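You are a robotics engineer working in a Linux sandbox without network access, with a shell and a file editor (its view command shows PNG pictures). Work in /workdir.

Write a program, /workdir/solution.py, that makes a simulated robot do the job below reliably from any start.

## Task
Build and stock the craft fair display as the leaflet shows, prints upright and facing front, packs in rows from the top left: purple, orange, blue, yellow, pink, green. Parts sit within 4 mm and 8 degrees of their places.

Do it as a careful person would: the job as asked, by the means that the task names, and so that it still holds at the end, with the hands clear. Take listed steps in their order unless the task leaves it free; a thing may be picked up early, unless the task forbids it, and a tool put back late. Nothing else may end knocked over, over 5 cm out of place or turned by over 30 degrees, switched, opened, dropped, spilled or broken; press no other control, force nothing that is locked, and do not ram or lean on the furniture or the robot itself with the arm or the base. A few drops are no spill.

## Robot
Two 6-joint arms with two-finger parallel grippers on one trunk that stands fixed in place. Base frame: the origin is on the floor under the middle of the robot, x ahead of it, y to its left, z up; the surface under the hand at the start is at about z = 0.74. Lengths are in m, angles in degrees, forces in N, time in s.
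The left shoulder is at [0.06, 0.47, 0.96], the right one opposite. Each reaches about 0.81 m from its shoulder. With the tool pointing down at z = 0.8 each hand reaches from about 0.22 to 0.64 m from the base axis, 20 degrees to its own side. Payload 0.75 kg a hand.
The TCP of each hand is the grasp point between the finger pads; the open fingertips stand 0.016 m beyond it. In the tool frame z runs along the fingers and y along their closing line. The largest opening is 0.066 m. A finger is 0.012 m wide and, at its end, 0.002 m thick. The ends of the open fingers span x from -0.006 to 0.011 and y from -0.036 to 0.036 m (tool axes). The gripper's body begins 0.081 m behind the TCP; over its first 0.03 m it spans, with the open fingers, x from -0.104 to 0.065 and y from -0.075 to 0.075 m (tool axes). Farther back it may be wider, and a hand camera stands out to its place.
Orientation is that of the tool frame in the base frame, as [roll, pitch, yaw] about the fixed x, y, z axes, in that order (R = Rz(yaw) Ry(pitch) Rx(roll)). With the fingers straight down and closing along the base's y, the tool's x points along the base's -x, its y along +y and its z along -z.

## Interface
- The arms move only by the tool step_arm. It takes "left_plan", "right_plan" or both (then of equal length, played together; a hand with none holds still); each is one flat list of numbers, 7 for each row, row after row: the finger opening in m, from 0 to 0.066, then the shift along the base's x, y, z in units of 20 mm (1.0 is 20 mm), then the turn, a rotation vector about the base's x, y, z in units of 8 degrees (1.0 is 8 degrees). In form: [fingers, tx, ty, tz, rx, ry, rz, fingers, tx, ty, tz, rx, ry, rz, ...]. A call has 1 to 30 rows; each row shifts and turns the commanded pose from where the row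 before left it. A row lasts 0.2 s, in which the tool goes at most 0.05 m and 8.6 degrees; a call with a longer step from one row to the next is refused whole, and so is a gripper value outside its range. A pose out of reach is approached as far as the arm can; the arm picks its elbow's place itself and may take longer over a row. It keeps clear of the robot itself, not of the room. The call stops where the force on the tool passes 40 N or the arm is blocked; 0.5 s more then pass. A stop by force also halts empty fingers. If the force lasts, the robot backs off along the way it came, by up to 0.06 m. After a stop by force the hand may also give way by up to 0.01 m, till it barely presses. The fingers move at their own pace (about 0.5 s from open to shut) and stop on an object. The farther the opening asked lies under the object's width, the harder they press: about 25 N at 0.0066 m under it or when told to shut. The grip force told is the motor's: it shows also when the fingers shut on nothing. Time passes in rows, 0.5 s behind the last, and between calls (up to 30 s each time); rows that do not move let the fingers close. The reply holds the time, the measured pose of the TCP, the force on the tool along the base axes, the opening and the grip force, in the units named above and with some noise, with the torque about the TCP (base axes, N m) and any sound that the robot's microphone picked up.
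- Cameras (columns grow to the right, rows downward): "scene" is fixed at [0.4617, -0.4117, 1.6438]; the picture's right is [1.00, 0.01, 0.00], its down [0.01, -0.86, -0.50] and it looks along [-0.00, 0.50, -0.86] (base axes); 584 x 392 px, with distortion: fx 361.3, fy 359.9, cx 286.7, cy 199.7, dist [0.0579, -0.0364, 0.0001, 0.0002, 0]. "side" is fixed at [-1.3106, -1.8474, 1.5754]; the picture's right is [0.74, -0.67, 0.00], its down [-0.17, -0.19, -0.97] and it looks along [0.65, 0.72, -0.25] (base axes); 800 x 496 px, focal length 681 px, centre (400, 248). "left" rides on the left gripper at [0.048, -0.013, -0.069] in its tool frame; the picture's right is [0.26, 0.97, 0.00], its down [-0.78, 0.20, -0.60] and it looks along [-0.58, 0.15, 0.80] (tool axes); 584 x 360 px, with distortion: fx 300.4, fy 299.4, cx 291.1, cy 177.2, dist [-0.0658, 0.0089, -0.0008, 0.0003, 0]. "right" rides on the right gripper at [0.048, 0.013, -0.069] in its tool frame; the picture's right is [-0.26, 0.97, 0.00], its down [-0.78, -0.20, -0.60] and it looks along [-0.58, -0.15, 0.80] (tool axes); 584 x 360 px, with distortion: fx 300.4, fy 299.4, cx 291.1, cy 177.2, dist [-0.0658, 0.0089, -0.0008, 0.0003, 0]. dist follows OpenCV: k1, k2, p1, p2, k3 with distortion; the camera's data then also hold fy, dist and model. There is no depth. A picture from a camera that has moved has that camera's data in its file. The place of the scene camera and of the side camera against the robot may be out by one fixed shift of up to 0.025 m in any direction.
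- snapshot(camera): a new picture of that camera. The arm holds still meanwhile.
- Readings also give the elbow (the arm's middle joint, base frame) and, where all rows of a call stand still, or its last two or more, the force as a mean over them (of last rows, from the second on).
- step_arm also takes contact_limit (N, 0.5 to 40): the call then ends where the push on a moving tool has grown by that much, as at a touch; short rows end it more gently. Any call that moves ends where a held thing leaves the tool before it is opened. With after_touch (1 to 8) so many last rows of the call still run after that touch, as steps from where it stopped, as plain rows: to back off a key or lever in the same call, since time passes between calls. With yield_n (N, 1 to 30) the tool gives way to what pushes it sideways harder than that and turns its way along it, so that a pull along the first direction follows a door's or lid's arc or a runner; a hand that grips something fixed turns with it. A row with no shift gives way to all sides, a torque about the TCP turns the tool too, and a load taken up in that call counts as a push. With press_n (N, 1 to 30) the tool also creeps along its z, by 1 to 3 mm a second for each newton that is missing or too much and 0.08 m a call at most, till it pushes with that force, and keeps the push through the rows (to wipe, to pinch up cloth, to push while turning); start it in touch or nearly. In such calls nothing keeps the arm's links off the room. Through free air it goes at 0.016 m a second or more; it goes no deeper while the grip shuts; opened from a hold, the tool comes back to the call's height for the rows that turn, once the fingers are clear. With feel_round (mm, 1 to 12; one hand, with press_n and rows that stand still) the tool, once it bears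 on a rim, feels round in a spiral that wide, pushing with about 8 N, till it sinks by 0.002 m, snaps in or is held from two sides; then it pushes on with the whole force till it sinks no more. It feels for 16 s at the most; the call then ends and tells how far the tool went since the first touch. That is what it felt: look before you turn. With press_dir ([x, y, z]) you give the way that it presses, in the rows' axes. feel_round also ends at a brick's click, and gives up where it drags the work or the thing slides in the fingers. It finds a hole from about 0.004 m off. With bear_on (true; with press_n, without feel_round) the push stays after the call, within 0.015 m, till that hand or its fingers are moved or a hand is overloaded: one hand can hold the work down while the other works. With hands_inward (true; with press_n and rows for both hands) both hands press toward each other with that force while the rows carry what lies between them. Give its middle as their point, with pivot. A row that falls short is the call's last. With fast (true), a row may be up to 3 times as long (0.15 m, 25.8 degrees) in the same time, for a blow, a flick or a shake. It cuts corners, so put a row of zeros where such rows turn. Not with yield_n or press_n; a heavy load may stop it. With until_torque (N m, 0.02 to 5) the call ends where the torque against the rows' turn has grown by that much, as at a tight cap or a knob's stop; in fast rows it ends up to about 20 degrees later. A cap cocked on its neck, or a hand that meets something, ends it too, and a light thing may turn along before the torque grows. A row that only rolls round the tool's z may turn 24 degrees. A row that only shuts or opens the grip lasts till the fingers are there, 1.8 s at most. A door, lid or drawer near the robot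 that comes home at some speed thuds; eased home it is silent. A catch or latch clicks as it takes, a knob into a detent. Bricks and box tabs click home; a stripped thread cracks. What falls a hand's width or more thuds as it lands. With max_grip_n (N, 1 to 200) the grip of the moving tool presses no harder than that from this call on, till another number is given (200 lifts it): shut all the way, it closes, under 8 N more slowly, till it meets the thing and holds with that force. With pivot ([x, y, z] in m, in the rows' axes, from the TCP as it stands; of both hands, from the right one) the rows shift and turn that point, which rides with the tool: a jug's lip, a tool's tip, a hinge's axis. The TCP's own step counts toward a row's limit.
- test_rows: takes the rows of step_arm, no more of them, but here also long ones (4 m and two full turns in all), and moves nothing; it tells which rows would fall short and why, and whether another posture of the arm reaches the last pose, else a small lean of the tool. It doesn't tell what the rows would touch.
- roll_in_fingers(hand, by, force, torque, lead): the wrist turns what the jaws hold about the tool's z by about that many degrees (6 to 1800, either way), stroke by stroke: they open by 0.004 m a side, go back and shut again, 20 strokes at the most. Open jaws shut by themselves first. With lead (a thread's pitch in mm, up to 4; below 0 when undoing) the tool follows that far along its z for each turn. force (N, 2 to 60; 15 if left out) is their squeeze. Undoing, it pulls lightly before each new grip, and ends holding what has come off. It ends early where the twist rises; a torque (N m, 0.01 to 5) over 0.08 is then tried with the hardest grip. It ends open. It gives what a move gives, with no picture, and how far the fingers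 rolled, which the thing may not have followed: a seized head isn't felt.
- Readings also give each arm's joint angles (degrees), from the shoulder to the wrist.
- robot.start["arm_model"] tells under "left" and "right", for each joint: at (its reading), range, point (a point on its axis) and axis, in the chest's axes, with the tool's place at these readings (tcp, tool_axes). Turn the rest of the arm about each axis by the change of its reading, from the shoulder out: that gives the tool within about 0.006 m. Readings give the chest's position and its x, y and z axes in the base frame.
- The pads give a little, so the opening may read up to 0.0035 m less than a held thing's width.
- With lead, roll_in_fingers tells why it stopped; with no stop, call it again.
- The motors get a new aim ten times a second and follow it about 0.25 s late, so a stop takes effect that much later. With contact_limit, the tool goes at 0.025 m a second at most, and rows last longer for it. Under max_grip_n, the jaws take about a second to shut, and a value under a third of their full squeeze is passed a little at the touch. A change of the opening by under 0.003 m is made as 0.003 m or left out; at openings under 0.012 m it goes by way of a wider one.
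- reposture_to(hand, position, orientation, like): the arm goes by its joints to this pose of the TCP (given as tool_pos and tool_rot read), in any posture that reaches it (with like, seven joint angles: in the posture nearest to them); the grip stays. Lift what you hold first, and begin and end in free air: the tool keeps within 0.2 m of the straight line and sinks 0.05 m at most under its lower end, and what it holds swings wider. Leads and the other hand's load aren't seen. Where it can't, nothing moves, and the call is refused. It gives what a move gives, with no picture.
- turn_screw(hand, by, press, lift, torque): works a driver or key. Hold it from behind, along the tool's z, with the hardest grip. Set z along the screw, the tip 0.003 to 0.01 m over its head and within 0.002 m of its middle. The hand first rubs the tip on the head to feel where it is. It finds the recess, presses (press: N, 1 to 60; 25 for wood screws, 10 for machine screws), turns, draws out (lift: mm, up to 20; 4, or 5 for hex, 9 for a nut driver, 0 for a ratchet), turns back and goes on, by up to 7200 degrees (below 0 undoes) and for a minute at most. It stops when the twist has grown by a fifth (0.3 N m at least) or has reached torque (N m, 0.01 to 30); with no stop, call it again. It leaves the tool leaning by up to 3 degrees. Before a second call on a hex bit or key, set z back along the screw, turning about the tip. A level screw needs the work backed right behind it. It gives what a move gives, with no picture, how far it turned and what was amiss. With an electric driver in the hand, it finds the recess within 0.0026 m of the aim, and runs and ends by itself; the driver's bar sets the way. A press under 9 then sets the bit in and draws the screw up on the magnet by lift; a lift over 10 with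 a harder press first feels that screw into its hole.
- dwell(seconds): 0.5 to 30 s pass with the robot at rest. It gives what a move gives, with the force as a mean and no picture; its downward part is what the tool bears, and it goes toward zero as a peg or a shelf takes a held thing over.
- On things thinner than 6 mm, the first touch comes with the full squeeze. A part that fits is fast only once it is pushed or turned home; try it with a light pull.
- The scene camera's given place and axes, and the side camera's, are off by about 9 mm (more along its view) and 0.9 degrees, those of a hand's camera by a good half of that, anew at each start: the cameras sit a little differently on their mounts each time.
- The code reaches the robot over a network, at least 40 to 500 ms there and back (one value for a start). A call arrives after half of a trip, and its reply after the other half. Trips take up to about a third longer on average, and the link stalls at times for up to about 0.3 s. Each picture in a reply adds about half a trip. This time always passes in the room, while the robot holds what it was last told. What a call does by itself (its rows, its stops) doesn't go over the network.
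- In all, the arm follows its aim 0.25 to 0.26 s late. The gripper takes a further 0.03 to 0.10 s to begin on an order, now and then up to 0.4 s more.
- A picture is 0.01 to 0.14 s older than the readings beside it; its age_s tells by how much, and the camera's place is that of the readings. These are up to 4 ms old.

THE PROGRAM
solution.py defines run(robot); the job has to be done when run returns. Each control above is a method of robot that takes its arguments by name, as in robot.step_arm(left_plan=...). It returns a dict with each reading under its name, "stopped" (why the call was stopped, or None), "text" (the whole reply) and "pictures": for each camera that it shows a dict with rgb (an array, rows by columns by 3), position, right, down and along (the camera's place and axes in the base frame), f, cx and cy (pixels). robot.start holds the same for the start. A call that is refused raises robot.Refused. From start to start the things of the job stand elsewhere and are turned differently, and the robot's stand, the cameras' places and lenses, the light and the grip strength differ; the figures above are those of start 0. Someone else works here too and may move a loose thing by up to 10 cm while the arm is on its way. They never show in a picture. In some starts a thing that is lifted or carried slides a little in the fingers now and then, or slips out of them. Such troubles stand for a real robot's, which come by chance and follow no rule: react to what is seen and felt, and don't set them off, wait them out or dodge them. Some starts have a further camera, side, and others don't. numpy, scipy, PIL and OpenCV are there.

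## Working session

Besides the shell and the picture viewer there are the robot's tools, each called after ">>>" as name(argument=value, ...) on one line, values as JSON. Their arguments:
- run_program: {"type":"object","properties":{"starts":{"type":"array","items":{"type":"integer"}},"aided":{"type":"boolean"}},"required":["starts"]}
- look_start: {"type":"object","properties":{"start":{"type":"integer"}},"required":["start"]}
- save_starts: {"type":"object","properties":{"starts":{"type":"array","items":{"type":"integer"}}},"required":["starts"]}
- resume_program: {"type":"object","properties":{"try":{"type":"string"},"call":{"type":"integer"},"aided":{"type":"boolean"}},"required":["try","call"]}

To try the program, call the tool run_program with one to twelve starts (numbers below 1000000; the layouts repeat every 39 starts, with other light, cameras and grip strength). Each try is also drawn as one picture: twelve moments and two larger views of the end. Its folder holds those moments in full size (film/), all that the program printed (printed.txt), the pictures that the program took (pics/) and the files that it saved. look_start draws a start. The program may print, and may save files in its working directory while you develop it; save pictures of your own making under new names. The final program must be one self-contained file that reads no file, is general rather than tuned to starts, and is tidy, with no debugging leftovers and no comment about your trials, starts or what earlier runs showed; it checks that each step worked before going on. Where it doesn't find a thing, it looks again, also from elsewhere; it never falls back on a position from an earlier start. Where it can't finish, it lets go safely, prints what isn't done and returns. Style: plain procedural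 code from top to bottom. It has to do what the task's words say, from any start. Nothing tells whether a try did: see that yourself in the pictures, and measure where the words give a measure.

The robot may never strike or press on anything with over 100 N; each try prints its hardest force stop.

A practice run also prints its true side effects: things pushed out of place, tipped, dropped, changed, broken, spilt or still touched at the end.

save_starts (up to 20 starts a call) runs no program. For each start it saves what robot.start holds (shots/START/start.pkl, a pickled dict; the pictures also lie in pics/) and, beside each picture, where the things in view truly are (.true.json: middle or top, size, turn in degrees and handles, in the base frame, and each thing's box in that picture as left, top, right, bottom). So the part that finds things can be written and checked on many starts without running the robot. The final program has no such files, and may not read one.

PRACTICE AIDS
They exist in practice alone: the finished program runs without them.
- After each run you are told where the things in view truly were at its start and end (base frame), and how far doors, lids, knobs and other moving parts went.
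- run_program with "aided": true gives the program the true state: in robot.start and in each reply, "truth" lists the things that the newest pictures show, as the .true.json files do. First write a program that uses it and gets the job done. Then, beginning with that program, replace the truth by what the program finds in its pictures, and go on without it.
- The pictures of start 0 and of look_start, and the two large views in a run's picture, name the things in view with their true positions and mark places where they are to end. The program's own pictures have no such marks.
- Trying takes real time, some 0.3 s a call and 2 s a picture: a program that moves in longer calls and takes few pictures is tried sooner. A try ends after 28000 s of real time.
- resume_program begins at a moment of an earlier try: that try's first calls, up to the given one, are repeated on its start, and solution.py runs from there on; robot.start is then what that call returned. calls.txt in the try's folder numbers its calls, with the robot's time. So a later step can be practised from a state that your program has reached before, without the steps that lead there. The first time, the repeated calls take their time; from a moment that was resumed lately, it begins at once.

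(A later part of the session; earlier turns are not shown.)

>>> run_program(starts=[134,135,136,137,138,139,140,141,142,143,144,145])

```text
start 134: the program ran to its end; ended at 839 s after 419 calls; force stops 0; side effects: none; picture: runs/031_start134/film.png
truly, at the start (base frame, m): stepped side middle [0.561, -0.149, 0.831], turned -90.0 degrees; stepped side middle [0.561, -0.197, 0.831], turned -90.0 degrees; slotted shelf middle [0.395, 0.36, 0.759], turned 101.0 degrees; slotted shelf middle [0.521, 0.456, 0.759], turned 98.0 degrees; slotted shelf middle [0.582, 0.444, 0.759], turned -89.0 degrees; navy sign middle [0.63, 0.366, 0.782], turned -90.0 degrees; pink sticker pack middle [0.62, -0.259, 0.781], turned -90.0 degrees; green sticker pack middle [0.43, -0.337, 0.781], turned -90.0 degrees; blue sticker pack middle [0.62, -0.337, 0.781], turned -90.0 degrees; yellow sticker pack middle [0.525, -0.259, 0.781], turned -90.0 degrees; purple sticker pack middle [0.43, -0.259, 0.781], turned -90.0 degrees; orange sticker pack middle [0.525, -0.337, 0.781], turned -90.0 degrees; price tag middle [0.415, 0.186, 0.78], turned -90.0 degrees; purple tester spray middle [0.666, -0.272, 0.799], turned 121.0 degrees; display base middle [0.545, 0.056, 0.755], turned -90.0 degrees; display board middle [0.515, 0.056, 0.752], turned -90.0 degrees
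truly, at the end (base frame, m): stepped side middle [0.546, 0.141, 0.831], turned -90.0 degrees; stepped side middle [0.546, -0.029, 0.831], turned -90.0 degrees; slotted shelf middle [0.498, 0.056, 0.78], turned 90.0 degrees; slotted shelf middle [0.536, 0.056, 0.804], turned 90.0 degrees; slotted shelf middle [0.574, 0.055, 0.828], turned -90.0 degrees; navy sign middle [0.605, 0.057, 0.908], turned -90.0 degrees; pink sticker pack middle [0.499, 0.096, 0.808], turned -90.0 degrees; green sticker pack middle [0.499, 0.016, 0.808], turned -90.0 degrees; blue sticker pack middle [0.537, 0.095, 0.832], turned -90.0 degrees; yellow sticker pack middle [0.537, 0.017, 0.832], turned -90.0 degrees; purple sticker pack middle [0.574, 0.095, 0.856], turned -90.0 degrees; orange sticker pack middle [0.574, 0.015, 0.856], turned -90.0 degrees; price tag middle [0.497, 0.197, 0.78], turned -90.0 degrees; purple tester spray middle [0.504, -0.094, 0.803], turned -90.0 degrees
The display is built and stocked.
sim 839 s, real 1569 s, cpu 141 s, from 10:16:14, calls 419, done 14

start 135: the program ran to its end; ended at 710 s after 381 calls; force stops 0; side effects: none; picture: runs/031_start135/film.png
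truly, at the start (base frame, m): stepped side middle [0.511, -0.149, 0.831], turned -90.0 degrees; stepped side middle [0.511, -0.197, 0.831], turned -90.0 degrees; slotted shelf middle [0.38, 0.37, 0.759], turned -88.0 degrees; slotted shelf middle [0.437, 0.424, 0.759], turned -96.0 degrees; slotted shelf middle [0.325, 0.406, 0.759], turned -90.0 degrees; navy sign middle [0.58, 0.366, 0.782], turned -90.0 degrees; pink sticker pack middle [0.57, -0.259, 0.781], turned -90.0 degrees; green sticker pack middle [0.38, -0.337, 0.781], turned -90.0 degrees; blue sticker pack middle [0.57, -0.337, 0.781], turned -90.0 degrees; yellow sticker pack middle [0.475, -0.259, 0.781], turned -90.0 degrees; purple sticker pack middle [0.38, -0.259, 0.781], turned -90.0 degrees; orange sticker pack middle [0.475, -0.337, 0.781], turned -90.0 degrees; price tag middle [0.365, 0.186, 0.78], turned -90.0 degrees; purple tester spray middle [0.326, -0.315, 0.799], turned 44.0 degrees; display board middle [0.465, 0.056, 0.752], turned -90.0 degrees; display base middle [0.495, 0.056, 0.755], turned -90.0 degrees
truly, at the end (base frame, m): stepped side middle [0.495, 0.141, 0.831], turned -90.0 degrees; stepped side middle [0.495, -0.029, 0.831], turned -90.0 degrees; slotted shelf middle [0.485, 0.056, 0.804], turned -90.0 degrees; slotted shelf middle [0.447, 0.057, 0.78], turned -90.0 degrees; slotted shelf middle [0.523, 0.055, 0.828], turned -90.0 degrees; navy sign middle [0.555, 0.056, 0.908], turned -90.0 degrees; pink sticker pack middle [0.448, 0.096, 0.808], turned -90.0 degrees; green sticker pack middle [0.448, 0.018, 0.808], turned -90.0 degrees; blue sticker pack middle [0.486, 0.095, 0.832], turned -90.0 degrees; yellow sticker pack middle [0.486, 0.017, 0.832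], turned -90.0 degrees; purple sticker pack middle [0.524, 0.095, 0.856], turned -90.0 degrees; orange sticker pack middle [0.524, 0.014, 0.856], turned -90.0 degrees; price tag middle [0.447, 0.196, 0.78], turned -90.0 degrees; purple tester spray middle [0.454, -0.093, 0.803], turned -90.0 degrees
The display is built and stocked.
sim 710 s, real 1441 s, cpu 136 s, from 10:15:45, calls 381, done 14

start 136: the program ran to its end; ended at 787 s after 413 calls; force stops 0; side effects: none; picture: runs/031_start136/film.png
truly, at the start (base frame, m): stepped side middle [0.511, -0.099, 0.831], turned -90.0 degrees; stepped side middle [0.511, -0.147, 0.831], turned -90.0 degrees; slotted shelf middle [0.364, 0.474, 0.759], turned 100.0 degrees; slotted shelf middle [0.434, 0.466, 0.759], turned 88.0 degrees; slotted shelf middle [0.49, 0.416, 0.759], turned -92.0 degrees; navy sign middle [0.58, 0.416, 0.782], turned -90.0 degrees; pink sticker pack middle [0.57, -0.209, 0.781], turned -90.0 degrees; green sticker pack middle [0.38, -0.287, 0.781], turned -90.0 degrees; blue sticker pack middle [0.57, -0.287, 0.781], turned -90.0 degrees; yellow sticker pack middle [0.475, -0.209, 0.781], turned -90.0 degrees; purple sticker pack middle [0.38, -0.209, 0.781], turned -90.0 degrees; orange sticker pack middle [0.475, -0.287, 0.781], turned -90.0 degrees; price tag middle [0.365, 0.236, 0.78], turned -90.0 degrees; purple tester spray middle [0.338, 0.063, 0.799], turned -65.0 degrees; display base middle [0.495, 0.106, 0.755], turned -90.0 degrees; display board middle [0.465, 0.106, 0.752], turned -90.0 degrees
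truly, at the end (base frame, m): stepped side middle [0.496, 0.191, 0.831], turned -90.0 degrees; stepped side middle [0.496, 0.021, 0.831], turned -90.0 degrees; slotted shelf middle [0.524, 0.106, 0.828], turned 90.0 degrees; slotted shelf middle [0.485, 0.105, 0.804], turned 90.0 degrees; slotted shelf middle [0.448, 0.106, 0.78], turned -90.0 degrees; navy sign middle [0.556, 0.106, 0.908], turned -90.0 degrees; pink sticker pack middle [0.448, 0.146, 0.808], turned -90.0 degrees; green sticker pack middle [0.448, 0.067, 0.808], turned -90.0 degrees; blue sticker pack middle [0.485, 0.145, 0.832], turned -90.0 degrees; yellow sticker pack middle [0.485, 0.066, 0.832], turned -90.0 degrees; purple sticker pack middle [0.524, 0.146, 0.856], turned -90.0 degrees; orange sticker pack middle [0.525, 0.067, 0.856], turned -90.0 degrees; price tag middle [0.448, 0.246, 0.78], turned -90.0 degrees; purple tester spray middle [0.453, -0.044, 0.803], turned -90.0 degrees
The display is built and stocked.
sim 787 s, real 1521 s, cpu 141 s, from 10:15:11, calls 413, done 14

start 137: the program ran to its end; ended at 871 s after 473 calls; force stops 0; side effects: none; picture: runs/031_start137/film.png
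truly, at the start (base frame, m): stepped side middle [0.511, -0.149, 0.831], turned -90.0 degrees; stepped side middle [0.511, -0.197, 0.831], turned -90.0 degrees; slotted shelf middle [0.344, 0.334, 0.759], turned -112.0 degrees; slotted shelf middle [0.435, 0.368, 0.759], turned -90.0 degrees; slotted shelf middle [0.49, 0.366, 0.759], turned -92.0 degrees; navy sign middle [0.58, 0.366, 0.782], turned -90.0 degrees; pink sticker pack middle [0.57, -0.259, 0.781], turned -90.0 degrees; green sticker pack middle [0.38, -0.337, 0.781], turned -90.0 degrees; blue sticker pack middle [0.57, -0.337, 0.781], turned -90.0 degrees; yellow sticker pack middle [0.475, -0.259, 0.781], turned -90.0 degrees; purple sticker pack middle [0.38, -0.259, 0.781], turned -90.0 degrees; orange sticker pack middle [0.475, -0.337, 0.781], turned -90.0 degrees; price tag middle [0.365, 0.186, 0.78], turned -90.0 degrees; purple tester spray middle [0.628, -0.157, 0.799], turned 44.0 degrees; display board middle [0.465, 0.056, 0.752], turned -90.0 degrees; display base middle [0.495, 0.056, 0.755], turned -90.0 degrees
truly, at the end (base frame, m): stepped side middle [0.496, 0.141, 0.831], turned -90.0 degrees; stepped side middle [0.496, -0.029, 0.831], turned -90.0 degrees; slotted shelf middle [0.486, 0.055, 0.804], turned -90.0 degrees; slotted shelf middle [0.448, 0.057, 0.78], turned -90.0 degrees; slotted shelf middle [0.523, 0.057, 0.828], turned -90.0 degrees; navy sign middle [0.556, 0.056, 0.908], turned -90.0 degrees; pink sticker pack middle [0.449, 0.096, 0.808], turned -90.0 degrees; green sticker pack middle [0.449, 0.017, 0.808], turned -90.0 degrees; blue sticker pack middle [0.487, 0.096, 0.832], turned -90.0 degrees; yellow sticker pack middle [0.486, 0.016, 0.832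], turned -90.0 degrees; purple sticker pack middle [0.524, 0.096, 0.856], turned -90.0 degrees; orange sticker pack middle [0.524, 0.018, 0.856], turned -90.0 degrees; price tag middle [0.447, 0.197, 0.78], turned -90.0 degrees; purple tester spray middle [0.454, -0.093, 0.803], turned -91.0 degrees
bottom shelf: the shelf 1 is not seen where it was
top shelf: no way to take the part
top shelf: no way to take the part
top shelf: no way to take the part
top shelf: no way to take the part
top shelf: no way to take the part
The display is built and stocked.
sim 871 s, real 1700 s, cpu 214 s, from 10:15:41, calls 473, done 14

start 138: the program ran to its end; ended at 819 s after 412 calls; force stops 0; side effects: none; picture: runs/031_start138/film.png
truly, at the start (base frame, m): stepped side middle [0.561, -0.149, 0.831], turned -90.0 degrees; stepped side middle [0.561, -0.197, 0.831], turned -90.0 degrees; slotted shelf middle [0.382, 0.353, 0.759], turned 83.0 degrees; slotted shelf middle [0.485, 0.368, 0.759], turned -90.0 degrees; slotted shelf middle [0.572, 0.423, 0.759], turned -73.0 degrees; navy sign middle [0.63, 0.366, 0.782], turned -90.0 degrees; pink sticker pack middle [0.62, -0.259, 0.781], turned -90.0 degrees; green sticker pack middle [0.43, -0.337, 0.781], turned -90.0 degrees; blue sticker pack middle [0.62, -0.337, 0.781], turned -90.0 degrees; yellow sticker pack middle [0.525, -0.259, 0.781], turned -90.0 degrees; purple sticker pack middle [0.43, -0.259, 0.781], turned -90.0 degrees; orange sticker pack middle [0.525, -0.337, 0.781], turned -90.0 degrees; price tag middle [0.415, 0.186, 0.78], turned -90.0 degrees; purple tester spray middle [0.74, -0.185, 0.765], turned 0.0 degrees; display base middle [0.545, 0.056, 0.755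], turned -90.0 degrees; display board middle [0.515, 0.056, 0.752], turned -90.0 degrees
truly, at the end (base frame, m): stepped side middle [0.546, -0.029, 0.831], turned -90.0 degrees; stepped side middle [0.546, 0.141, 0.831], turned -90.0 degrees; slotted shelf middle [0.498, 0.056, 0.78], turned 90.0 degrees; slotted shelf middle [0.574, 0.056, 0.828], turned -90.0 degrees; slotted shelf middle [0.536, 0.055, 0.804], turned -90.0 degrees; navy sign middle [0.606, 0.056, 0.908], turned -90.0 degrees; pink sticker pack middle [0.499, 0.095, 0.808], turned -90.0 degrees; green sticker pack middle [0.499, 0.017, 0.808], turned -90.0 degrees; blue sticker pack middle [0.536, 0.095, 0.832], turned -90.0 degrees; yellow sticker pack middle [0.536, 0.015, 0.832], turned -90.0 degrees; purple sticker pack middle [0.574, 0.095, 0.856], turned -90.0 degrees; orange sticker pack middle [0.573, 0.015, 0.856], turned -89.0 degrees; price tag middle [0.498, 0.196, 0.78], turned -90.0 degrees; purple tester spray middle [0.503, -0.094, 0.803], turned -90.0 degrees
The display is built and stocked.
sim 819 s, real 1547 s, cpu 146 s, from 10:16:15, calls 412, done 14

start 139: the program ran to its end; ended at 689 s after 364 calls; force stops 0; side effects: none; picture: runs/031_start139/film.png
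truly, at the start (base frame, m): stepped side middle [0.511, -0.149, 0.831], turned -90.0 degrees; stepped side middle [0.511, -0.197, 0.831], turned -90.0 degrees; slotted shelf middle [0.358, 0.418, 0.759], turned 77.0 degrees; slotted shelf middle [0.435, 0.368, 0.759], turned -90.0 degrees; slotted shelf middle [0.49, 0.366, 0.759], turned -92.0 degrees; navy sign middle [0.58, 0.366, 0.782], turned -90.0 degrees; pink sticker pack middle [0.57, -0.259, 0.781], turned -90.0 degrees; green sticker pack middle [0.38, -0.337, 0.781], turned -90.0 degrees; blue sticker pack middle [0.57, -0.337, 0.781], turned -90.0 degrees; yellow sticker pack middle [0.475, -0.259, 0.781], turned -90.0 degrees; purple sticker pack middle [0.38, -0.259, 0.781], turned -90.0 degrees; orange sticker pack middle [0.475, -0.337, 0.781], turned -90.0 degrees; price tag middle [0.365, 0.186, 0.78], turned -90.0 degrees; purple tester spray middle [0.314, -0.25, 0.799], turned 75.0 degrees; display base middle [0.495, 0.056, 0.755], turned -90.0 degrees; display board middle [0.465, 0.056, 0.752], turned -90.0 degrees
truly, at the end (base frame, m): stepped side middle [0.496, 0.141, 0.831], turned -90.0 degrees; stepped side middle [0.496, -0.029, 0.831], turned -90.0 degrees; slotted shelf middle [0.524, 0.056, 0.828], turned 90.0 degrees; slotted shelf middle [0.485, 0.056, 0.804], turned -90.0 degrees; slotted shelf middle [0.447, 0.056, 0.78], turned -90.0 degrees; navy sign middle [0.556, 0.056, 0.908], turned -90.0 degrees; pink sticker pack middle [0.447, 0.096, 0.808], turned -90.0 degrees; green sticker pack middle [0.446, 0.016, 0.808], turned -90.0 degrees; blue sticker pack middle [0.485, 0.096, 0.832], turned -90.0 degrees; yellow sticker pack middle [0.484, 0.017, 0.832],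 turned -90.0 degrees; purple sticker pack middle [0.524, 0.095, 0.856], turned -90.0 degrees; orange sticker pack middle [0.523, 0.017, 0.856], turned -90.0 degrees; price tag middle [0.447, 0.197, 0.78], turned -90.0 degrees; purple tester spray middle [0.453, -0.093, 0.803], turned -90.0 degrees
The display is built and stocked.
sim 689 s, real 1370 s, cpu 131 s, from 10:16:14, calls 364, done 14

start 140: the program ran to its end; ended at 762 s after 398 calls; force stops 0; side effects: none; picture: runs/031_start140/film.png
truly, at the start (base frame, m): stepped side middle [0.511, -0.149, 0.831], turned -90.0 degrees; stepped side middle [0.511, -0.197, 0.831], turned -90.0 degrees; slotted shelf middle [0.367, 0.401, 0.759], turned -73.0 degrees; slotted shelf middle [0.435, 0.368, 0.759], turned -90.0 degrees; slotted shelf middle [0.63, 0.368, 0.758], turned 97.0 degrees; navy sign middle [0.58, 0.366, 0.782], turned -90.0 degrees; pink sticker pack middle [0.57, -0.259, 0.781], turned -90.0 degrees; green sticker pack middle [0.38, -0.337, 0.781], turned -90.0 degrees; blue sticker pack middle [0.57, -0.337, 0.781], turned -90.0 degrees; yellow sticker pack middle [0.475, -0.259, 0.781], turned -90.0 degrees; purple sticker pack middle [0.38, -0.259, 0.781], turned -90.0 degrees; orange sticker pack middle [0.475, -0.337, 0.781], turned -90.0 degrees; price tag middle [0.365, 0.186, 0.78], turned -90.0 degrees; purple tester spray middle [0.429, -0.239, 0.799], turned 92.0 degrees; display board middle [0.465, 0.056, 0.752], turned -90.0 degrees; display base middle [0.495, 0.056, 0.755], turned -90.0 degrees
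truly, at the end (base frame, m): stepped side middle [0.496, 0.141, 0.831], turned -90.0 degrees; stepped side middle [0.496, -0.029, 0.831], turned -90.0 degrees; slotted shelf middle [0.524, 0.056, 0.828], turned -90.0 degrees; slotted shelf middle [0.486, 0.057, 0.804], turned -90.0 degrees; slotted shelf middle [0.448, 0.057, 0.78], turned 90.0 degrees; navy sign middle [0.555, 0.056, 0.908], turned -90.0 degrees; pink sticker pack middle [0.448, 0.096, 0.808], turned -90.0 degrees; green sticker pack middle [0.448, 0.018, 0.808], turned -90.0 degrees; blue sticker pack middle [0.486, 0.097, 0.832], turned -90.0 degrees; yellow sticker pack middle [0.486, 0.018, 0.832], turned -90.0 degrees; purple sticker pack middle [0.524, 0.095, 0.856], turned -90.0 degrees; orange sticker pack middle [0.524, 0.016, 0.856], turned -90.0 degrees; price tag middle [0.447, 0.197, 0.78], turned -90.0 degrees; purple tester spray middle [0.454, -0.093, 0.803], turned -90.0 degrees
left side: the side 1 is not seen where it was
The display is built and stocked.
sim 762 s, real 1490 s, cpu 148 s, from 10:15:44, calls 398, done 14

start 141: the program ran to its end; ended at 885 s after 424 calls; force stops 0; side effects: none; picture: runs/031_start141/film.png
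truly, at the start (base frame, m): stepped side middle [0.511, -0.149, 0.831], turned -90.0 degrees; stepped side middle [0.511, -0.197, 0.831], turned -90.0 degrees; slotted shelf middle [0.33, 0.367, 0.759], turned 106.0 degrees; slotted shelf middle [0.622, 0.442, 0.759], turned 88.0 degrees; slotted shelf middle [0.528, 0.354, 0.759], turned -102.0 degrees; navy sign middle [0.58, 0.366, 0.782], turned -90.0 degrees; pink sticker pack middle [0.57, -0.259, 0.781], turned -90.0 degrees; green sticker pack middle [0.38, -0.337, 0.781], turned -90.0 degrees; blue sticker pack middle [0.57, -0.337, 0.781], turned -90.0 degrees; yellow sticker pack middle [0.475, -0.259, 0.781], turned -90.0 degrees; purple sticker pack middle [0.38, -0.259, 0.781], turned -90.0 degrees; orange sticker pack middle [0.475, -0.337, 0.781], turned -90.0 degrees; price tag middle [0.365, 0.186, 0.78], turned -90.0 degrees; purple tester spray middle [0.318, -0.12, 0.799], turned 71.0 degrees; display board middle [0.465, 0.056, 0.752], turned -90.0 degrees; display base middle [0.495, 0.056, 0.755], turned -90.0 degrees
truly, at the end (base frame, m): stepped side middle [0.496, -0.029, 0.831], turned -90.0 degrees; stepped side middle [0.496, 0.141, 0.831], turned -90.0 degrees; slotted shelf middle [0.447, 0.056, 0.78], turned 90.0 degrees; slotted shelf middle [0.524, 0.057, 0.828], turned -90.0 degrees; slotted shelf middle [0.485, 0.056, 0.804], turned -90.0 degrees; navy sign middle [0.555, 0.056, 0.908], turned -90.0 degrees; pink sticker pack middle [0.447, 0.096, 0.808], turned -90.0 degrees; green sticker pack middle [0.448, 0.017, 0.808], turned -90.0 degrees; blue sticker pack middle [0.485, 0.096, 0.832], turned -90.0 degrees; yellow sticker pack middle [0.485, 0.017, 0.832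], turned -90.0 degrees; purple sticker pack middle [0.524, 0.097, 0.856], turned -90.0 degrees; orange sticker pack middle [0.524, 0.018, 0.856], turned -90.0 degrees; price tag middle [0.445, 0.197, 0.78], turned -90.0 degrees; purple tester spray middle [0.453, -0.093, 0.803], turned -90.0 degrees
middle shelf: the shelf 1 is not seen where it was
The display is built and stocked.
sim 885 s, real 1648 s, cpu 186 s, from 10:15:09, calls 424, done 14

start 142: the program ran to its end; ended at 726 s after 390 calls; force stops 0; side effects: none; picture: runs/031_start142/film.png
truly, at the start (base frame, m): stepped side middle [0.461, -0.149, 0.831], turned -90.0 degrees; stepped side middle [0.461, -0.197, 0.831], turned -90.0 degrees; slotted shelf middle [0.31, 0.425, 0.759], turned -106.0 degrees; slotted shelf middle [0.385, 0.368, 0.759], turned -90.0 degrees; slotted shelf middle [0.44, 0.366, 0.759], turned -92.0 degrees; navy sign middle [0.53, 0.366, 0.782], turned -90.0 degrees; pink sticker pack middle [0.52, -0.259, 0.781], turned -90.0 degrees; green sticker pack middle [0.33, -0.337, 0.781], turned -90.0 degrees; blue sticker pack middle [0.52, -0.337, 0.781], turned -90.0 degrees; yellow sticker pack middle [0.425, -0.259, 0.781], turned -90.0 degrees; purple sticker pack middle [0.33, -0.259, 0.781], turned -90.0 degrees; orange sticker pack middle [0.425, -0.337, 0.781], turned -90.0 degrees; price tag middle [0.315, 0.186, 0.78], turned -90.0 degrees; purple tester spray middle [0.382, -0.273, 0.799], turned 51.0 degrees; display base middle [0.445, 0.056, 0.755], turned -90.0 degrees; display board middle [0.415, 0.056, 0.752], turned -90.0 degrees
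truly, at the end (base frame, m): stepped side middle [0.446, 0.141, 0.831], turned -90.0 degrees; stepped side middle [0.446, -0.029, 0.831], turned -90.0 degrees; slotted shelf middle [0.397, 0.055, 0.78], turned -90.0 degrees; slotted shelf middle [0.473, 0.057, 0.828], turned -90.0 degrees; slotted shelf middle [0.435, 0.057, 0.804], turned -90.0 degrees; navy sign middle [0.505, 0.055, 0.908], turned -90.0 degrees; pink sticker pack middle [0.398, 0.095, 0.808], turned -90.0 degrees; green sticker pack middle [0.397, 0.016, 0.808], turned -90.0 degrees; blue sticker pack middle [0.436, 0.096, 0.832], turned -90.0 degrees; yellow sticker pack middle [0.436, 0.018, 0.832], turned -90.0 degrees; purple sticker pack middle [0.473, 0.097, 0.856], turned -89.0 degrees; orange sticker pack middle [0.474, 0.016, 0.856], turned -90.0 degrees; price tag middle [0.397, 0.196, 0.78], turned -90.0 degrees; purple tester spray middle [0.403, -0.093, 0.803], turned -91.0 degrees
The display is built and stocked.
sim 726 s, real 1419 s, cpu 147 s, from 10:15:12, calls 390, done 14

start 143: the program ran to its end; ended at 870 s after 424 calls; force stops 0; side effects: none; picture: runs/031_start143/film.png
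truly, at the start (base frame, m): stepped side middle [0.561, -0.149, 0.831], turned -90.0 degrees; stepped side middle [0.561, -0.197, 0.831], turned -90.0 degrees; slotted shelf middle [0.405, 0.421, 0.759], turned 111.0 degrees; slotted shelf middle [0.485, 0.368, 0.759], turned -90.0 degrees; slotted shelf middle [0.522, 0.438, 0.759], turned 89.0 degrees; navy sign middle [0.63, 0.366, 0.782], turned -90.0 degrees; pink sticker pack middle [0.62, -0.259, 0.781], turned -90.0 degrees; green sticker pack middle [0.43, -0.337, 0.781], turned -90.0 degrees; blue sticker pack middle [0.62, -0.337, 0.781], turned -90.0 degrees; yellow sticker pack middle [0.525, -0.259, 0.781], turned -90.0 degrees; purple sticker pack middle [0.43, -0.259, 0.781], turned -90.0 degrees; orange sticker pack middle [0.525, -0.337, 0.781], turned -90.0 degrees; price tag middle [0.415, 0.186, 0.78], turned -90.0 degrees; purple tester spray middle [0.366, -0.273, 0.799], turned 97.0 degrees; display board middle [0.515, 0.056, 0.752], turned -90.0 degrees; display base middle [0.545, 0.056, 0.755], turned -90.0 degrees
truly, at the end (base frame, m): stepped side middle [0.546, 0.141, 0.831], turned -90.0 degrees; stepped side middle [0.546, -0.029, 0.831], turned -90.0 degrees; slotted shelf middle [0.498, 0.055, 0.78], turned 90.0 degrees; slotted shelf middle [0.574, 0.056, 0.828], turned -90.0 degrees; slotted shelf middle [0.535, 0.055, 0.804], turned 90.0 degrees; navy sign middle [0.606, 0.056, 0.908], turned -90.0 degrees; pink sticker pack middle [0.498, 0.095, 0.808], turned -90.0 degrees; green sticker pack middle [0.498, 0.016, 0.808], turned -90.0 degrees; blue sticker pack middle [0.535, 0.095, 0.832], turned -90.0 degrees; yellow sticker pack middle [0.536, 0.016, 0.832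], turned -90.0 degrees; purple sticker pack middle [0.575, 0.096, 0.856], turned -90.0 degrees; orange sticker pack middle [0.575, 0.015, 0.856], turned -90.0 degrees; price tag middle [0.497, 0.198, 0.78], turned -89.0 degrees; purple tester spray middle [0.504, -0.094, 0.803], turned -90.0 degrees
yellow pack: something has been moved
The display is built and stocked.
sim 870 s, real 1643 s, cpu 182 s, from 10:16:12, calls 424, done 14

start 144: the program ran to its end; ended at 665 s after 382 calls; force stops 0; side effects: none; picture: runs/031_start144/film.png
truly, at the start (base frame, m): stepped side middle [0.511, -0.149, 0.831], turned -90.0 degrees; stepped side middle [0.511, -0.197, 0.831], turned -90.0 degrees; slotted shelf middle [0.38, 0.37, 0.759], turned -88.0 degrees; slotted shelf middle [0.314, 0.225, 0.759], turned -85.0 degrees; slotted shelf middle [0.631, 0.327, 0.758], turned -100.0 degrees; navy sign middle [0.58, 0.366, 0.782], turned -90.0 degrees; pink sticker pack middle [0.57, -0.259, 0.781], turned -90.0 degrees; green sticker pack middle [0.38, -0.337, 0.781], turned -90.0 degrees; blue sticker pack middle [0.57, -0.337, 0.781], turned -90.0 degrees; yellow sticker pack middle [0.475, -0.259, 0.781], turned -90.0 degrees; purple sticker pack middle [0.38, -0.259, 0.781], turned -90.0 degrees; orange sticker pack middle [0.475, -0.337, 0.781], turned -90.0 degrees; price tag middle [0.365, 0.186, 0.78], turned -90.0 degrees; purple tester spray middle [0.334, -0.252, 0.799], turned 32.0 degrees; display board middle [0.465, 0.056, 0.752], turned -90.0 degrees; display base middle [0.495, 0.056, 0.755], turned -90.0 degrees
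truly, at the end (base frame, m): stepped side middle [0.496, 0.141, 0.831], turned -90.0 degrees; stepped side middle [0.496, -0.029, 0.831], turned -90.0 degrees; slotted shelf middle [0.485, 0.057, 0.804], turned -90.0 degrees; slotted shelf middle [0.524, 0.055, 0.828], turned -90.0 degrees; slotted shelf middle [0.448, 0.056, 0.78], turned -90.0 degrees; navy sign middle [0.556, 0.055, 0.908], turned -90.0 degrees; pink sticker pack middle [0.449, 0.095, 0.808], turned -90.0 degrees; green sticker pack middle [0.449, 0.016, 0.808], turned -90.0 degrees; blue sticker pack middle [0.485, 0.097, 0.832], turned -90.0 degrees; yellow sticker pack middle [0.484, 0.017, 0.832], turned -90.0 degrees; purple sticker pack middle [0.524, 0.094, 0.856], turned -90.0 degrees; orange sticker pack middle [0.524, 0.015, 0.856], turned -90.0 degrees; price tag middle [0.449, 0.196, 0.78], turned -90.0 degrees; purple tester spray middle [0.453, -0.094, 0.803], turned -90.0 degrees
The display is built and stocked.
sim 665 s, real 1370 s, cpu 135 s, from 10:15:45, calls 382, done 14

start 145: the program ran to its end; ended at 718 s after 411 calls; force stops 0; side effects: none; picture: runs/031_start145/film.png
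truly, at the start (base frame, m): stepped side middle [0.461, -0.099, 0.831], turned -90.0 degrees; stepped side middle [0.461, -0.147, 0.831], turned -90.0 degrees; slotted shelf middle [0.341, 0.367, 0.759], turned 91.0 degrees; slotted shelf middle [0.385, 0.418, 0.759], turned -90.0 degrees; slotted shelf middle [0.44, 0.416, 0.759], turned -92.0 degrees; navy sign middle [0.53, 0.416, 0.782], turned -90.0 degrees; pink sticker pack middle [0.52, -0.209, 0.781], turned -90.0 degrees; green sticker pack middle [0.33, -0.287, 0.781], turned -90.0 degrees; blue sticker pack middle [0.52, -0.287, 0.781], turned -90.0 degrees; yellow sticker pack middle [0.425, -0.209, 0.781], turned -90.0 degrees; purple sticker pack middle [0.33, -0.209, 0.781], turned -90.0 degrees; orange sticker pack middle [0.425, -0.287, 0.781], turned -90.0 degrees; price tag middle [0.315, 0.236, 0.78], turned -90.0 degrees; purple tester spray middle [0.3, -0.016, 0.799], turned -19.0 degrees; display base middle [0.445, 0.106, 0.755], turned -90.0 degrees; display board middle [0.415, 0.106, 0.752], turned -90.0 degrees
truly, at the end (base frame, m): stepped side middle [0.446, 0.191, 0.831], turned -90.0 degrees; stepped side middle [0.446, 0.022, 0.831], turned -90.0 degrees; slotted shelf middle [0.474, 0.107, 0.828], turned 90.0 degrees; slotted shelf middle [0.398, 0.106, 0.78], turned -90.0 degrees; slotted shelf middle [0.436, 0.107, 0.804], turned -90.0 degrees; navy sign middle [0.505, 0.107, 0.908], turned -90.0 degrees; pink sticker pack middle [0.398, 0.145, 0.808], turned -90.0 degrees; green sticker pack middle [0.398, 0.067, 0.808], turned -90.0 degrees; blue sticker pack middle [0.437, 0.147, 0.832], turned -90.0 degrees; yellow sticker pack middle [0.437, 0.068, 0.832],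 turned -90.0 degrees; purple sticker pack middle [0.474, 0.146, 0.856], turned -90.0 degrees; orange sticker pack middle [0.474, 0.067, 0.856], turned -90.0 degrees; price tag middle [0.397, 0.247, 0.78], turned -90.0 degrees; purple tester spray middle [0.404, -0.043, 0.803], turned -90.0 degrees
left side: the side 1 is not seen in the hand
The display is built and stocked.
sim 718 s, real 1395 s, cpu 148 s, from 10:15:12, calls 411, done 14
```

```bash
cd /workdir; grep -v "  play\|look#\|side . \|spray loose" runs/031_start137/log.txt | awk '$1>20 && $1<480' | cut -c1-200 | head -90; for r in 140 145; do echo == $r; grep -B6 -A3 -m1 "SETBACK in" runs/031_start$r/log.txt | cut -c1-200; done
```

```text
  25.1 TAKE_STOCK
  25.1   stock 36s [('pack 1', 'stored', 'purple'), ('pack 2', 'stored', 'green'), ('pack 3', 'stored', 'yellow'), ('pack 4', 'stored', 'orange'), ('pack 5', 'stored', 'pink'), ('pack 6', 'stored', 'b
  25.1         shelf 1 loose [ -5.  310.   -0.1] [  0.3  -0.1 178. ]
  25.1         shelf 2 loose [-60.1 312.1  -0.3] [ 0.1 -0.  -0. ]
  25.1         shelf 3 loose [-151.1  278.3   -0.2] [ -0.3  -0.1 157.5]
  25.1 DO_JOB left side real 258
  73.3 HAND_OVER lean0 sink0 w6 p[10  0 66] a[ 0.  0. -1.] c[-1.  0. -0.] at [-30. -26. 101. -10. -12.   9.] real 320
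  88.8 PUT_IN left lean0 sink0 w6 p[10  0 66] a[ 0.  0. -1.] c[-1.  0. -0.] to [ 0. 85.  3.] real 345
 105.1 DO_JOB right side real 378
 119.2 PUT_IN right lean0 sink0 w6 p[10  0 66] a[ 0.5   0.   -0.86] c[0.86 0.   0.5 ] to [  0. -85.   3.] real 397
 136.2 DO_JOB bottom shelf real 429
 136.2 PICK_UP shelf 1 left cost 4.8 lean0 sink0 w20 p[ 0  0 15] a[ 0. -0. -1.] c[ 0.  1. -0.] real 432
 145.2        REFUTED shelf 1 loose 0.25/171
 145.2        shelf 1 loose 0.25/171 at [ -5.  310.   -0.1  -0.5  -0.2 178. ] moved [0. 0. 0. 0. 0. 0.] [-0. -6. -6. -6.]
 145.2        shelf 2 loose 0.98/185 at [-60.  312.1  -0.1  -0.1   0.1   0.1] moved [ 0.1  0.   0.2 -0.1  0.   0.1]
 145.2        shelf 3 loose 1.00/56 at [-151.1  278.3   -0.2    0.2   -0.   157.5] moved [-0.  -0.  -0.   0.1  0.1 -0. ]
 145.2 SETBACK in pick_up the shelf 1 is not seen where it was
 145.2 SETBACK in do_job the shelf 1 is not seen where it was
 145.2 GET_CLEAR  real 448
 145.2 TAKE_STOCK
 151.1        REFUTED shelf 1 loose 0.00/62
 155.7        REFUTED shelf 1 loose 0.00/111
 155.7 LOOK_ROUND shelf 1 real 473
 201.3   stock 36s []
 201.3         shelf 1 loose [ 57.5 295.9   0.4] [-0.7  0.1  1.6]
 201.3         shelf 2 loose [-60.  311.9   0.4] [ 0.2  0.1 -0. ]
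 201.3         shelf 3 loose [-151.   277.7    0.4] [ -0.4  -0.1 157.5]
 201.3 DO_JOB bottom shelf real 574
 201.3 PICK_UP shelf 2 left cost 4.8 lean0 sink0 w20 p[ 0  0 15] a[ 0. -0. -1.] c[ 0. -1.  0.] real 578
 235.3        shelf 2 loose 0.93/178 at [-60.1 311.7   0.2  -0.2  -0.2  -0. ] moved [-0.1 -0.1 -0.1 -0.3 -0.4  0. ] [  0. -44. -41. -44.]
 235.3        shelf 1 loose 1.00/99 at [ 57.4 295.2  -0.1  -0.1  -0.6   1.4] moved [-0.1 -0.8 -0.5 -0.2  0.2 -0.2]
 235.3        shelf 3 loose 1.00/171 at [-151.4  278.    -0.2    0.6   -0.   157.5] moved [ 0.5 -0.2 -0.6  0.2 -0.   0.1]
 242.2 PUT_IN left lean0 sink0 w20 p[ 0  0 14] a[ 0. -0. -1.] c[ 0. -1.  0.] to [-48.   0.  21.] real 623
 242.2   SHORT left 6.4
 258.1        shelf 2 held 0.96/261 at [-66.1  -1.4  63.2   0.5  -0.6   0.6] moved [ 0.6  0.1 -1.3  0.2  0.   0.1] slip [ 0.1 -0.1  0.7 -0.  -0.3 -0. ] [  0. -71. -69. -71.]
 268.0        shelf 2 held 0.97/265 at [-47.    0.7  21.3  -0.1  -0.3  -0.1] moved [-0.1  0.6  0.3 -0.2 -0.2  0. ] slip [-0.  -0.1  0.7  0.  -0.2  0. ] [  0. -90. -88. -90.]
 272.3        shelf 2 placed 0.98/292 at [-47.    0.5  21.3  -0.1  -0.2  -0.1] moved [ 0.1 -0.3  0.  -0.1  0.1  0. ] [   0. -103. -102. -103.]
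 272.3 DO_JOB middle shelf real 680
 272.3 PICK_UP shelf 3 left cost 6.8 lean0 sink0 w20 p[ 0  0 15] a[ 0.    0.26 -0.97] c[0.   0.97 0.26] real 681
 279.8        shelf 3 loose 1.00/201 at [-151.   277.8    0.1   -0.3    0.2  157.5] moved [-0.4  0.1  0.3 -0.   0.7 -0.1] [  0. -44. -44. -44.]
 286.4 PUT_IN left lean0 sink0 w20 p[ 0  1 15] a[ 0.    0.27 -0.96] c[0.   0.96 0.27] to [-10.   0.  45.] real 698
 292.6        shelf 3 held 0.94/310 at [ -28.    -2.9   90.3    0.3   -0.6 -179.4] moved [-0.3  0.5  0.4 -0.1 -0.1  0.1] slip [-0.6 -0.1 -0.2 -0.  -0.5 -0.1] [  0. -71. -71. -71.]
 301.9        shelf 3 held 0.99/286 at [  -9.5   -0.6   45.5    0.5   -0.4 -179.8] moved [ 0.1 -0.2 -0.2 -0.1  0.1  0. ] slip [-0.6 -0.1 -0.1  0.1 -0.7 -0.1] [  0. -90. -90. -90.]
 306.7        shelf 3 placed 0.99/323 at [-9.7 -0.7 45.5 -0.2  1.4  0.1] moved [-0.3 -0.1 -0.   0.   1.7 -0.1] [   0. -103. -103. -103.]
 306.7 DO_JOB top shelf real 738
 306.7 SETBACK in do_job no way to take the part
 306.7 GET_CLEAR  real 739
 306.7 TAKE_STOCK
 316.9   stock 5s []
 316.9         shelf 1 loose [ 57.4 296.5  -0.2] [-0.1 -0.1  1.6]
 316.9 DO_JOB top shelf real 758
 316.9 SETBACK in do_job no way to take the part
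 316.9 GET_CLEAR  real 758
 316.9 TAKE_STOCK
 327.7   stock 5s []
 327.7         shelf 1 loose [ 57.6 296.2   0. ] [-1.  -0.1  1.6]
 327.7 DO_JOB top shelf real 779
 327.7 SETBACK in do_job no way to take the part
 327.7 GET_CLEAR  real 779
 327.7 TAKE_STOCK
 338.8   stock 5s []
 338.8         shelf 1 loose [ 57.4 296.1   0.7] [-0.5 -0.1  1.6]
 338.8 DO_JOB top shelf real 801
 338.8 SETBACK in do_job no way to take the part
 338.8 GET_CLEAR  real 801
 338.8 TAKE_STOCK
 353.7   stock 6s []
 353.7         shelf 1 loose [ 57.4 296.1   0.1] [-0.2 -0.   1.6]
 353.7 DO_JOB top shelf real 825
 353.7 SETBACK in do_job no way to take the part
 353.7 GET_CLEAR  real 825
 353.7 TAKE_STOCK
 364.6   stock 5s []
 364.6         shelf 1 loose [ 57.2 296.1   1.1] [-0.3  0.3  1.6]
 364.6 DO_JOB top shelf real 842
 364.6 PICK_UP shelf 1 left cost 59.9 lean-16 sink0 w20 p[ 0 62 19] a[ 0. -0. -1.] c[ 0. -1.  0.] real 842
 374.4        shelf 1 loose 0.98/113 at [ 57.2 295.9   0.9  -0.3  -0.1   1.5] moved [ 0.  -0.2 -0.2 -0.7  0.2 -0.1] [  0. -44. -38. -44.]
 381.2 HAND_OVER lean0 sink0 w20 p[  0 -25  11] a[0. 0. 1.] c[ 0. -1.  0.] at [-124.   -9.  262.  -41.    6.   13.] real 861
 387.2        shelf 1 held 0.94/266 at [-127.8   -7.6  256.5  -39.9   11.4   11.4] moved [-1.5  0.1 -2.9  1.6  5.   0.2] slip [ 0.4 -0.   3.5 -5.  -1.9 -0.2] [  0. -71. -67. -71.]
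 396.9 HAND_OVER lean0 sink0 w20 p[ 0 12 15] a[ 0.   -0.26 -0.97] c[ 0.   -0.97  0.26] at [-95. -21. 271. -43.   6.   9.] real 886
 399.4        shelf 1 held 0.95/189 at [-94.3 -22.4 267.8 -42.5   6.    8.8] moved [ 0.1  0.7 -0.5  0.1  0.1 -0.1] slip [-2.9  0.2 -3.2 -0.   0.3 -0.1] [  0. -90. -87. -90.]
 409.9 PUT_IN left lean0 sink0 w20 p[ 0 13 14] a[ 0.   -0.27 -0.96] c[ 0.   -0.96  0.27] to [28.  0. 69.] real 909
 409.9   SHORT right 3.5
 423.4        shelf 1 held 0.90/374 at [  3.3   2.  122.4  -0.1  -0.5   0.1] moved [ 0.   0.1  0.8 -0.3 -0.6 -0.1] slip [ 0.4 -0.  -1.1  0.5 -0.2  0.4] [   0. -103. -101. -103.]
 437.6        shelf 1 held 1.00/319 at [28.2  2.  77.6 -0.1 -0.1 -0. ] moved [-0.2  0.1  0.3 -0.  -0.1 -0. ] slip [ 0.6 -0.1 -1.4  0.4 -0.2  0.3] [   0. -112. -111. -112.]
 441.0        shelf 1 held 0.95/364 at [ 28.9   1.7 103.6   0.1  -0.4   0.3] moved [-0.3  0.2 -0.2  0.1 -0.   0. ] slip [ 0.4 -0.  -1.2  0.4 -0.2  0.3] [   0. -118. -117. -118.]
 448.7        shelf 1 held 1.00/298 at [28.6  0.1 70.1  0.2 -0.   0. ] moved [-0.1  0.   0.4  0.  -0.1  0.1] slip [ 0.6 -0.1 -1.4  0.4 -0.2  0.3] [   0. -123. -122. -123.]
 454.1        shelf 1 placed 1.00/312 at [28.2 -0.1 69.4 -0.1  0.9 -0. ] moved [-0.4 -0.2 -0.6 -0.2  0.9 -0.1] [   0. -126. -126. -126.]
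 454.1 DO_JOB sign real 996
 454.1 PICK_UP sign left cost 3.4 lean0 sink0 w4 p[ 0  0 40] a[ 0.   -0.71 -0.71] c[ 0.   -0.71  0.71] real 997
== 140
  26.9 PICK_UP side 1 right cost 13.6 lean0 sink0 w6 p[-26   0  42] a[ 0.87  0.   -0.5 ] c[0.5  0.   0.87] real 268
  68.0     play n20 r 46 at [ -73.5 -208.4   75.1] miss [ 0.9 -3.2 -2.2] dq [-0.39  0.05  0.39 -0.41 -0.26  0.29] w 65.9 F [-1.1 -1.3  2.2]
  68.0   look#7 n21 1.3s known 0.95/550 r [ 1.7 -0.1  1.5 -0.3  0.1  0.1]
  68.0        REFUTED side 1 stored 0.22/36
  68.0        side 1 stored 0.22/36 at [  15. -205.    3.    0.    0.    0.] moved [0. 0. 0. 0. 0. 0.]
  68.0        spray loose 1.00/9 at [ -65.8 -302.7    0.2    0.    -0.1   91.4] moved [0. 0. 0. 0. 0. 0.]
  68.0 SETBACK in pick_up the side 1 is not seen where it was
  68.0 SETBACK in do_job the side 1 is not seen where it was
  68.0 GET_CLEAR  real 308
  68.0 TAKE_STOCK
== 145
  75.2     play n25 r 5 at [  15.7 -204.7   94.1] miss [ 0.2 -0.4 -1.1] dq [-0.04  0.13 -0.02 -0.02 -0.01 -0.07] w 5.3 F [ 3.2  4.5 -5.6]
  75.2 HAND_OVER lean0 sink0 w6 p[46  0 90] a[ 0.  0. -1.] c[-1.  0. -0.] at [-121.  -49.  117.   -5.    2.   13.] real 279
  79.5     play n26 l 16 at [-65.3 -17.5 314.3] miss [1.2 1.3 4.2] dq [-0.49 -0.29 -0.28  0.74  0.11 -0.17] w 66.0 F [-6.3  7.2 -4.4]
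  79.5     play n26 r 11 at [-119.7  -43.4  172.4] miss [-0.7 -0.2 -0.3] dq [ 0.03 -0.04  0.02  0.26  0.03 -0.05] w 5.3 F [-1.7 -7.6  0.6]
  79.5   look#8 n28 5.7s known 0.97/1035 l [-3.6  0.6 -0.4 -0.2  0.3 -0.1] r [ 0.1 -0.3 -0.6  0.1  0.1 -0.1]
  79.5        side 1 held 0.59/193 at [-122.2  -49.2  116.    -5.8    2.3   12.4] moved [-0.  -0.1 -0.6 -0.4 -0.3 -0.1] slip [-1.8  0.   0.9 -0.4  0.1 -0.3]
  79.5 SETBACK in hand_over the side 1 is not seen in the hand
  79.5 SETBACK in do_job the side 1 is not seen in the hand
  79.5 GET_CLEAR  real 309
  79.5 DO_JOB left side real 309
```

```bash
cd /workdir && wc -l src/* && cat build.py
```

```text
    84 src/10_geo.py
   174 src/20_shape.py
   235 src/30_kit.py
   242 src/40_fit.py
   212 src/50_arm.py
   485 src/60_look.py
   387 src/70_plan.py
   265 src/80_skill.py
   383 src/90_run.py
  2467 total
import sys,glob
s=''.join(open(f).read() for f in sorted(glob.glob('/workdir/src/*.py')))
if len(sys.argv)>1:
    s+=open('/workdir/tail.py').read()+'JOB_LIMIT = 99\nDROPS = lambda seed, k: False\n'+'\n'.join(sys.argv[2:])+'\n'
open('/workdir/solution.py','w').write(s); compile(s,'solution.py','exec'); print(len(s.split('\n')),'lines')
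```

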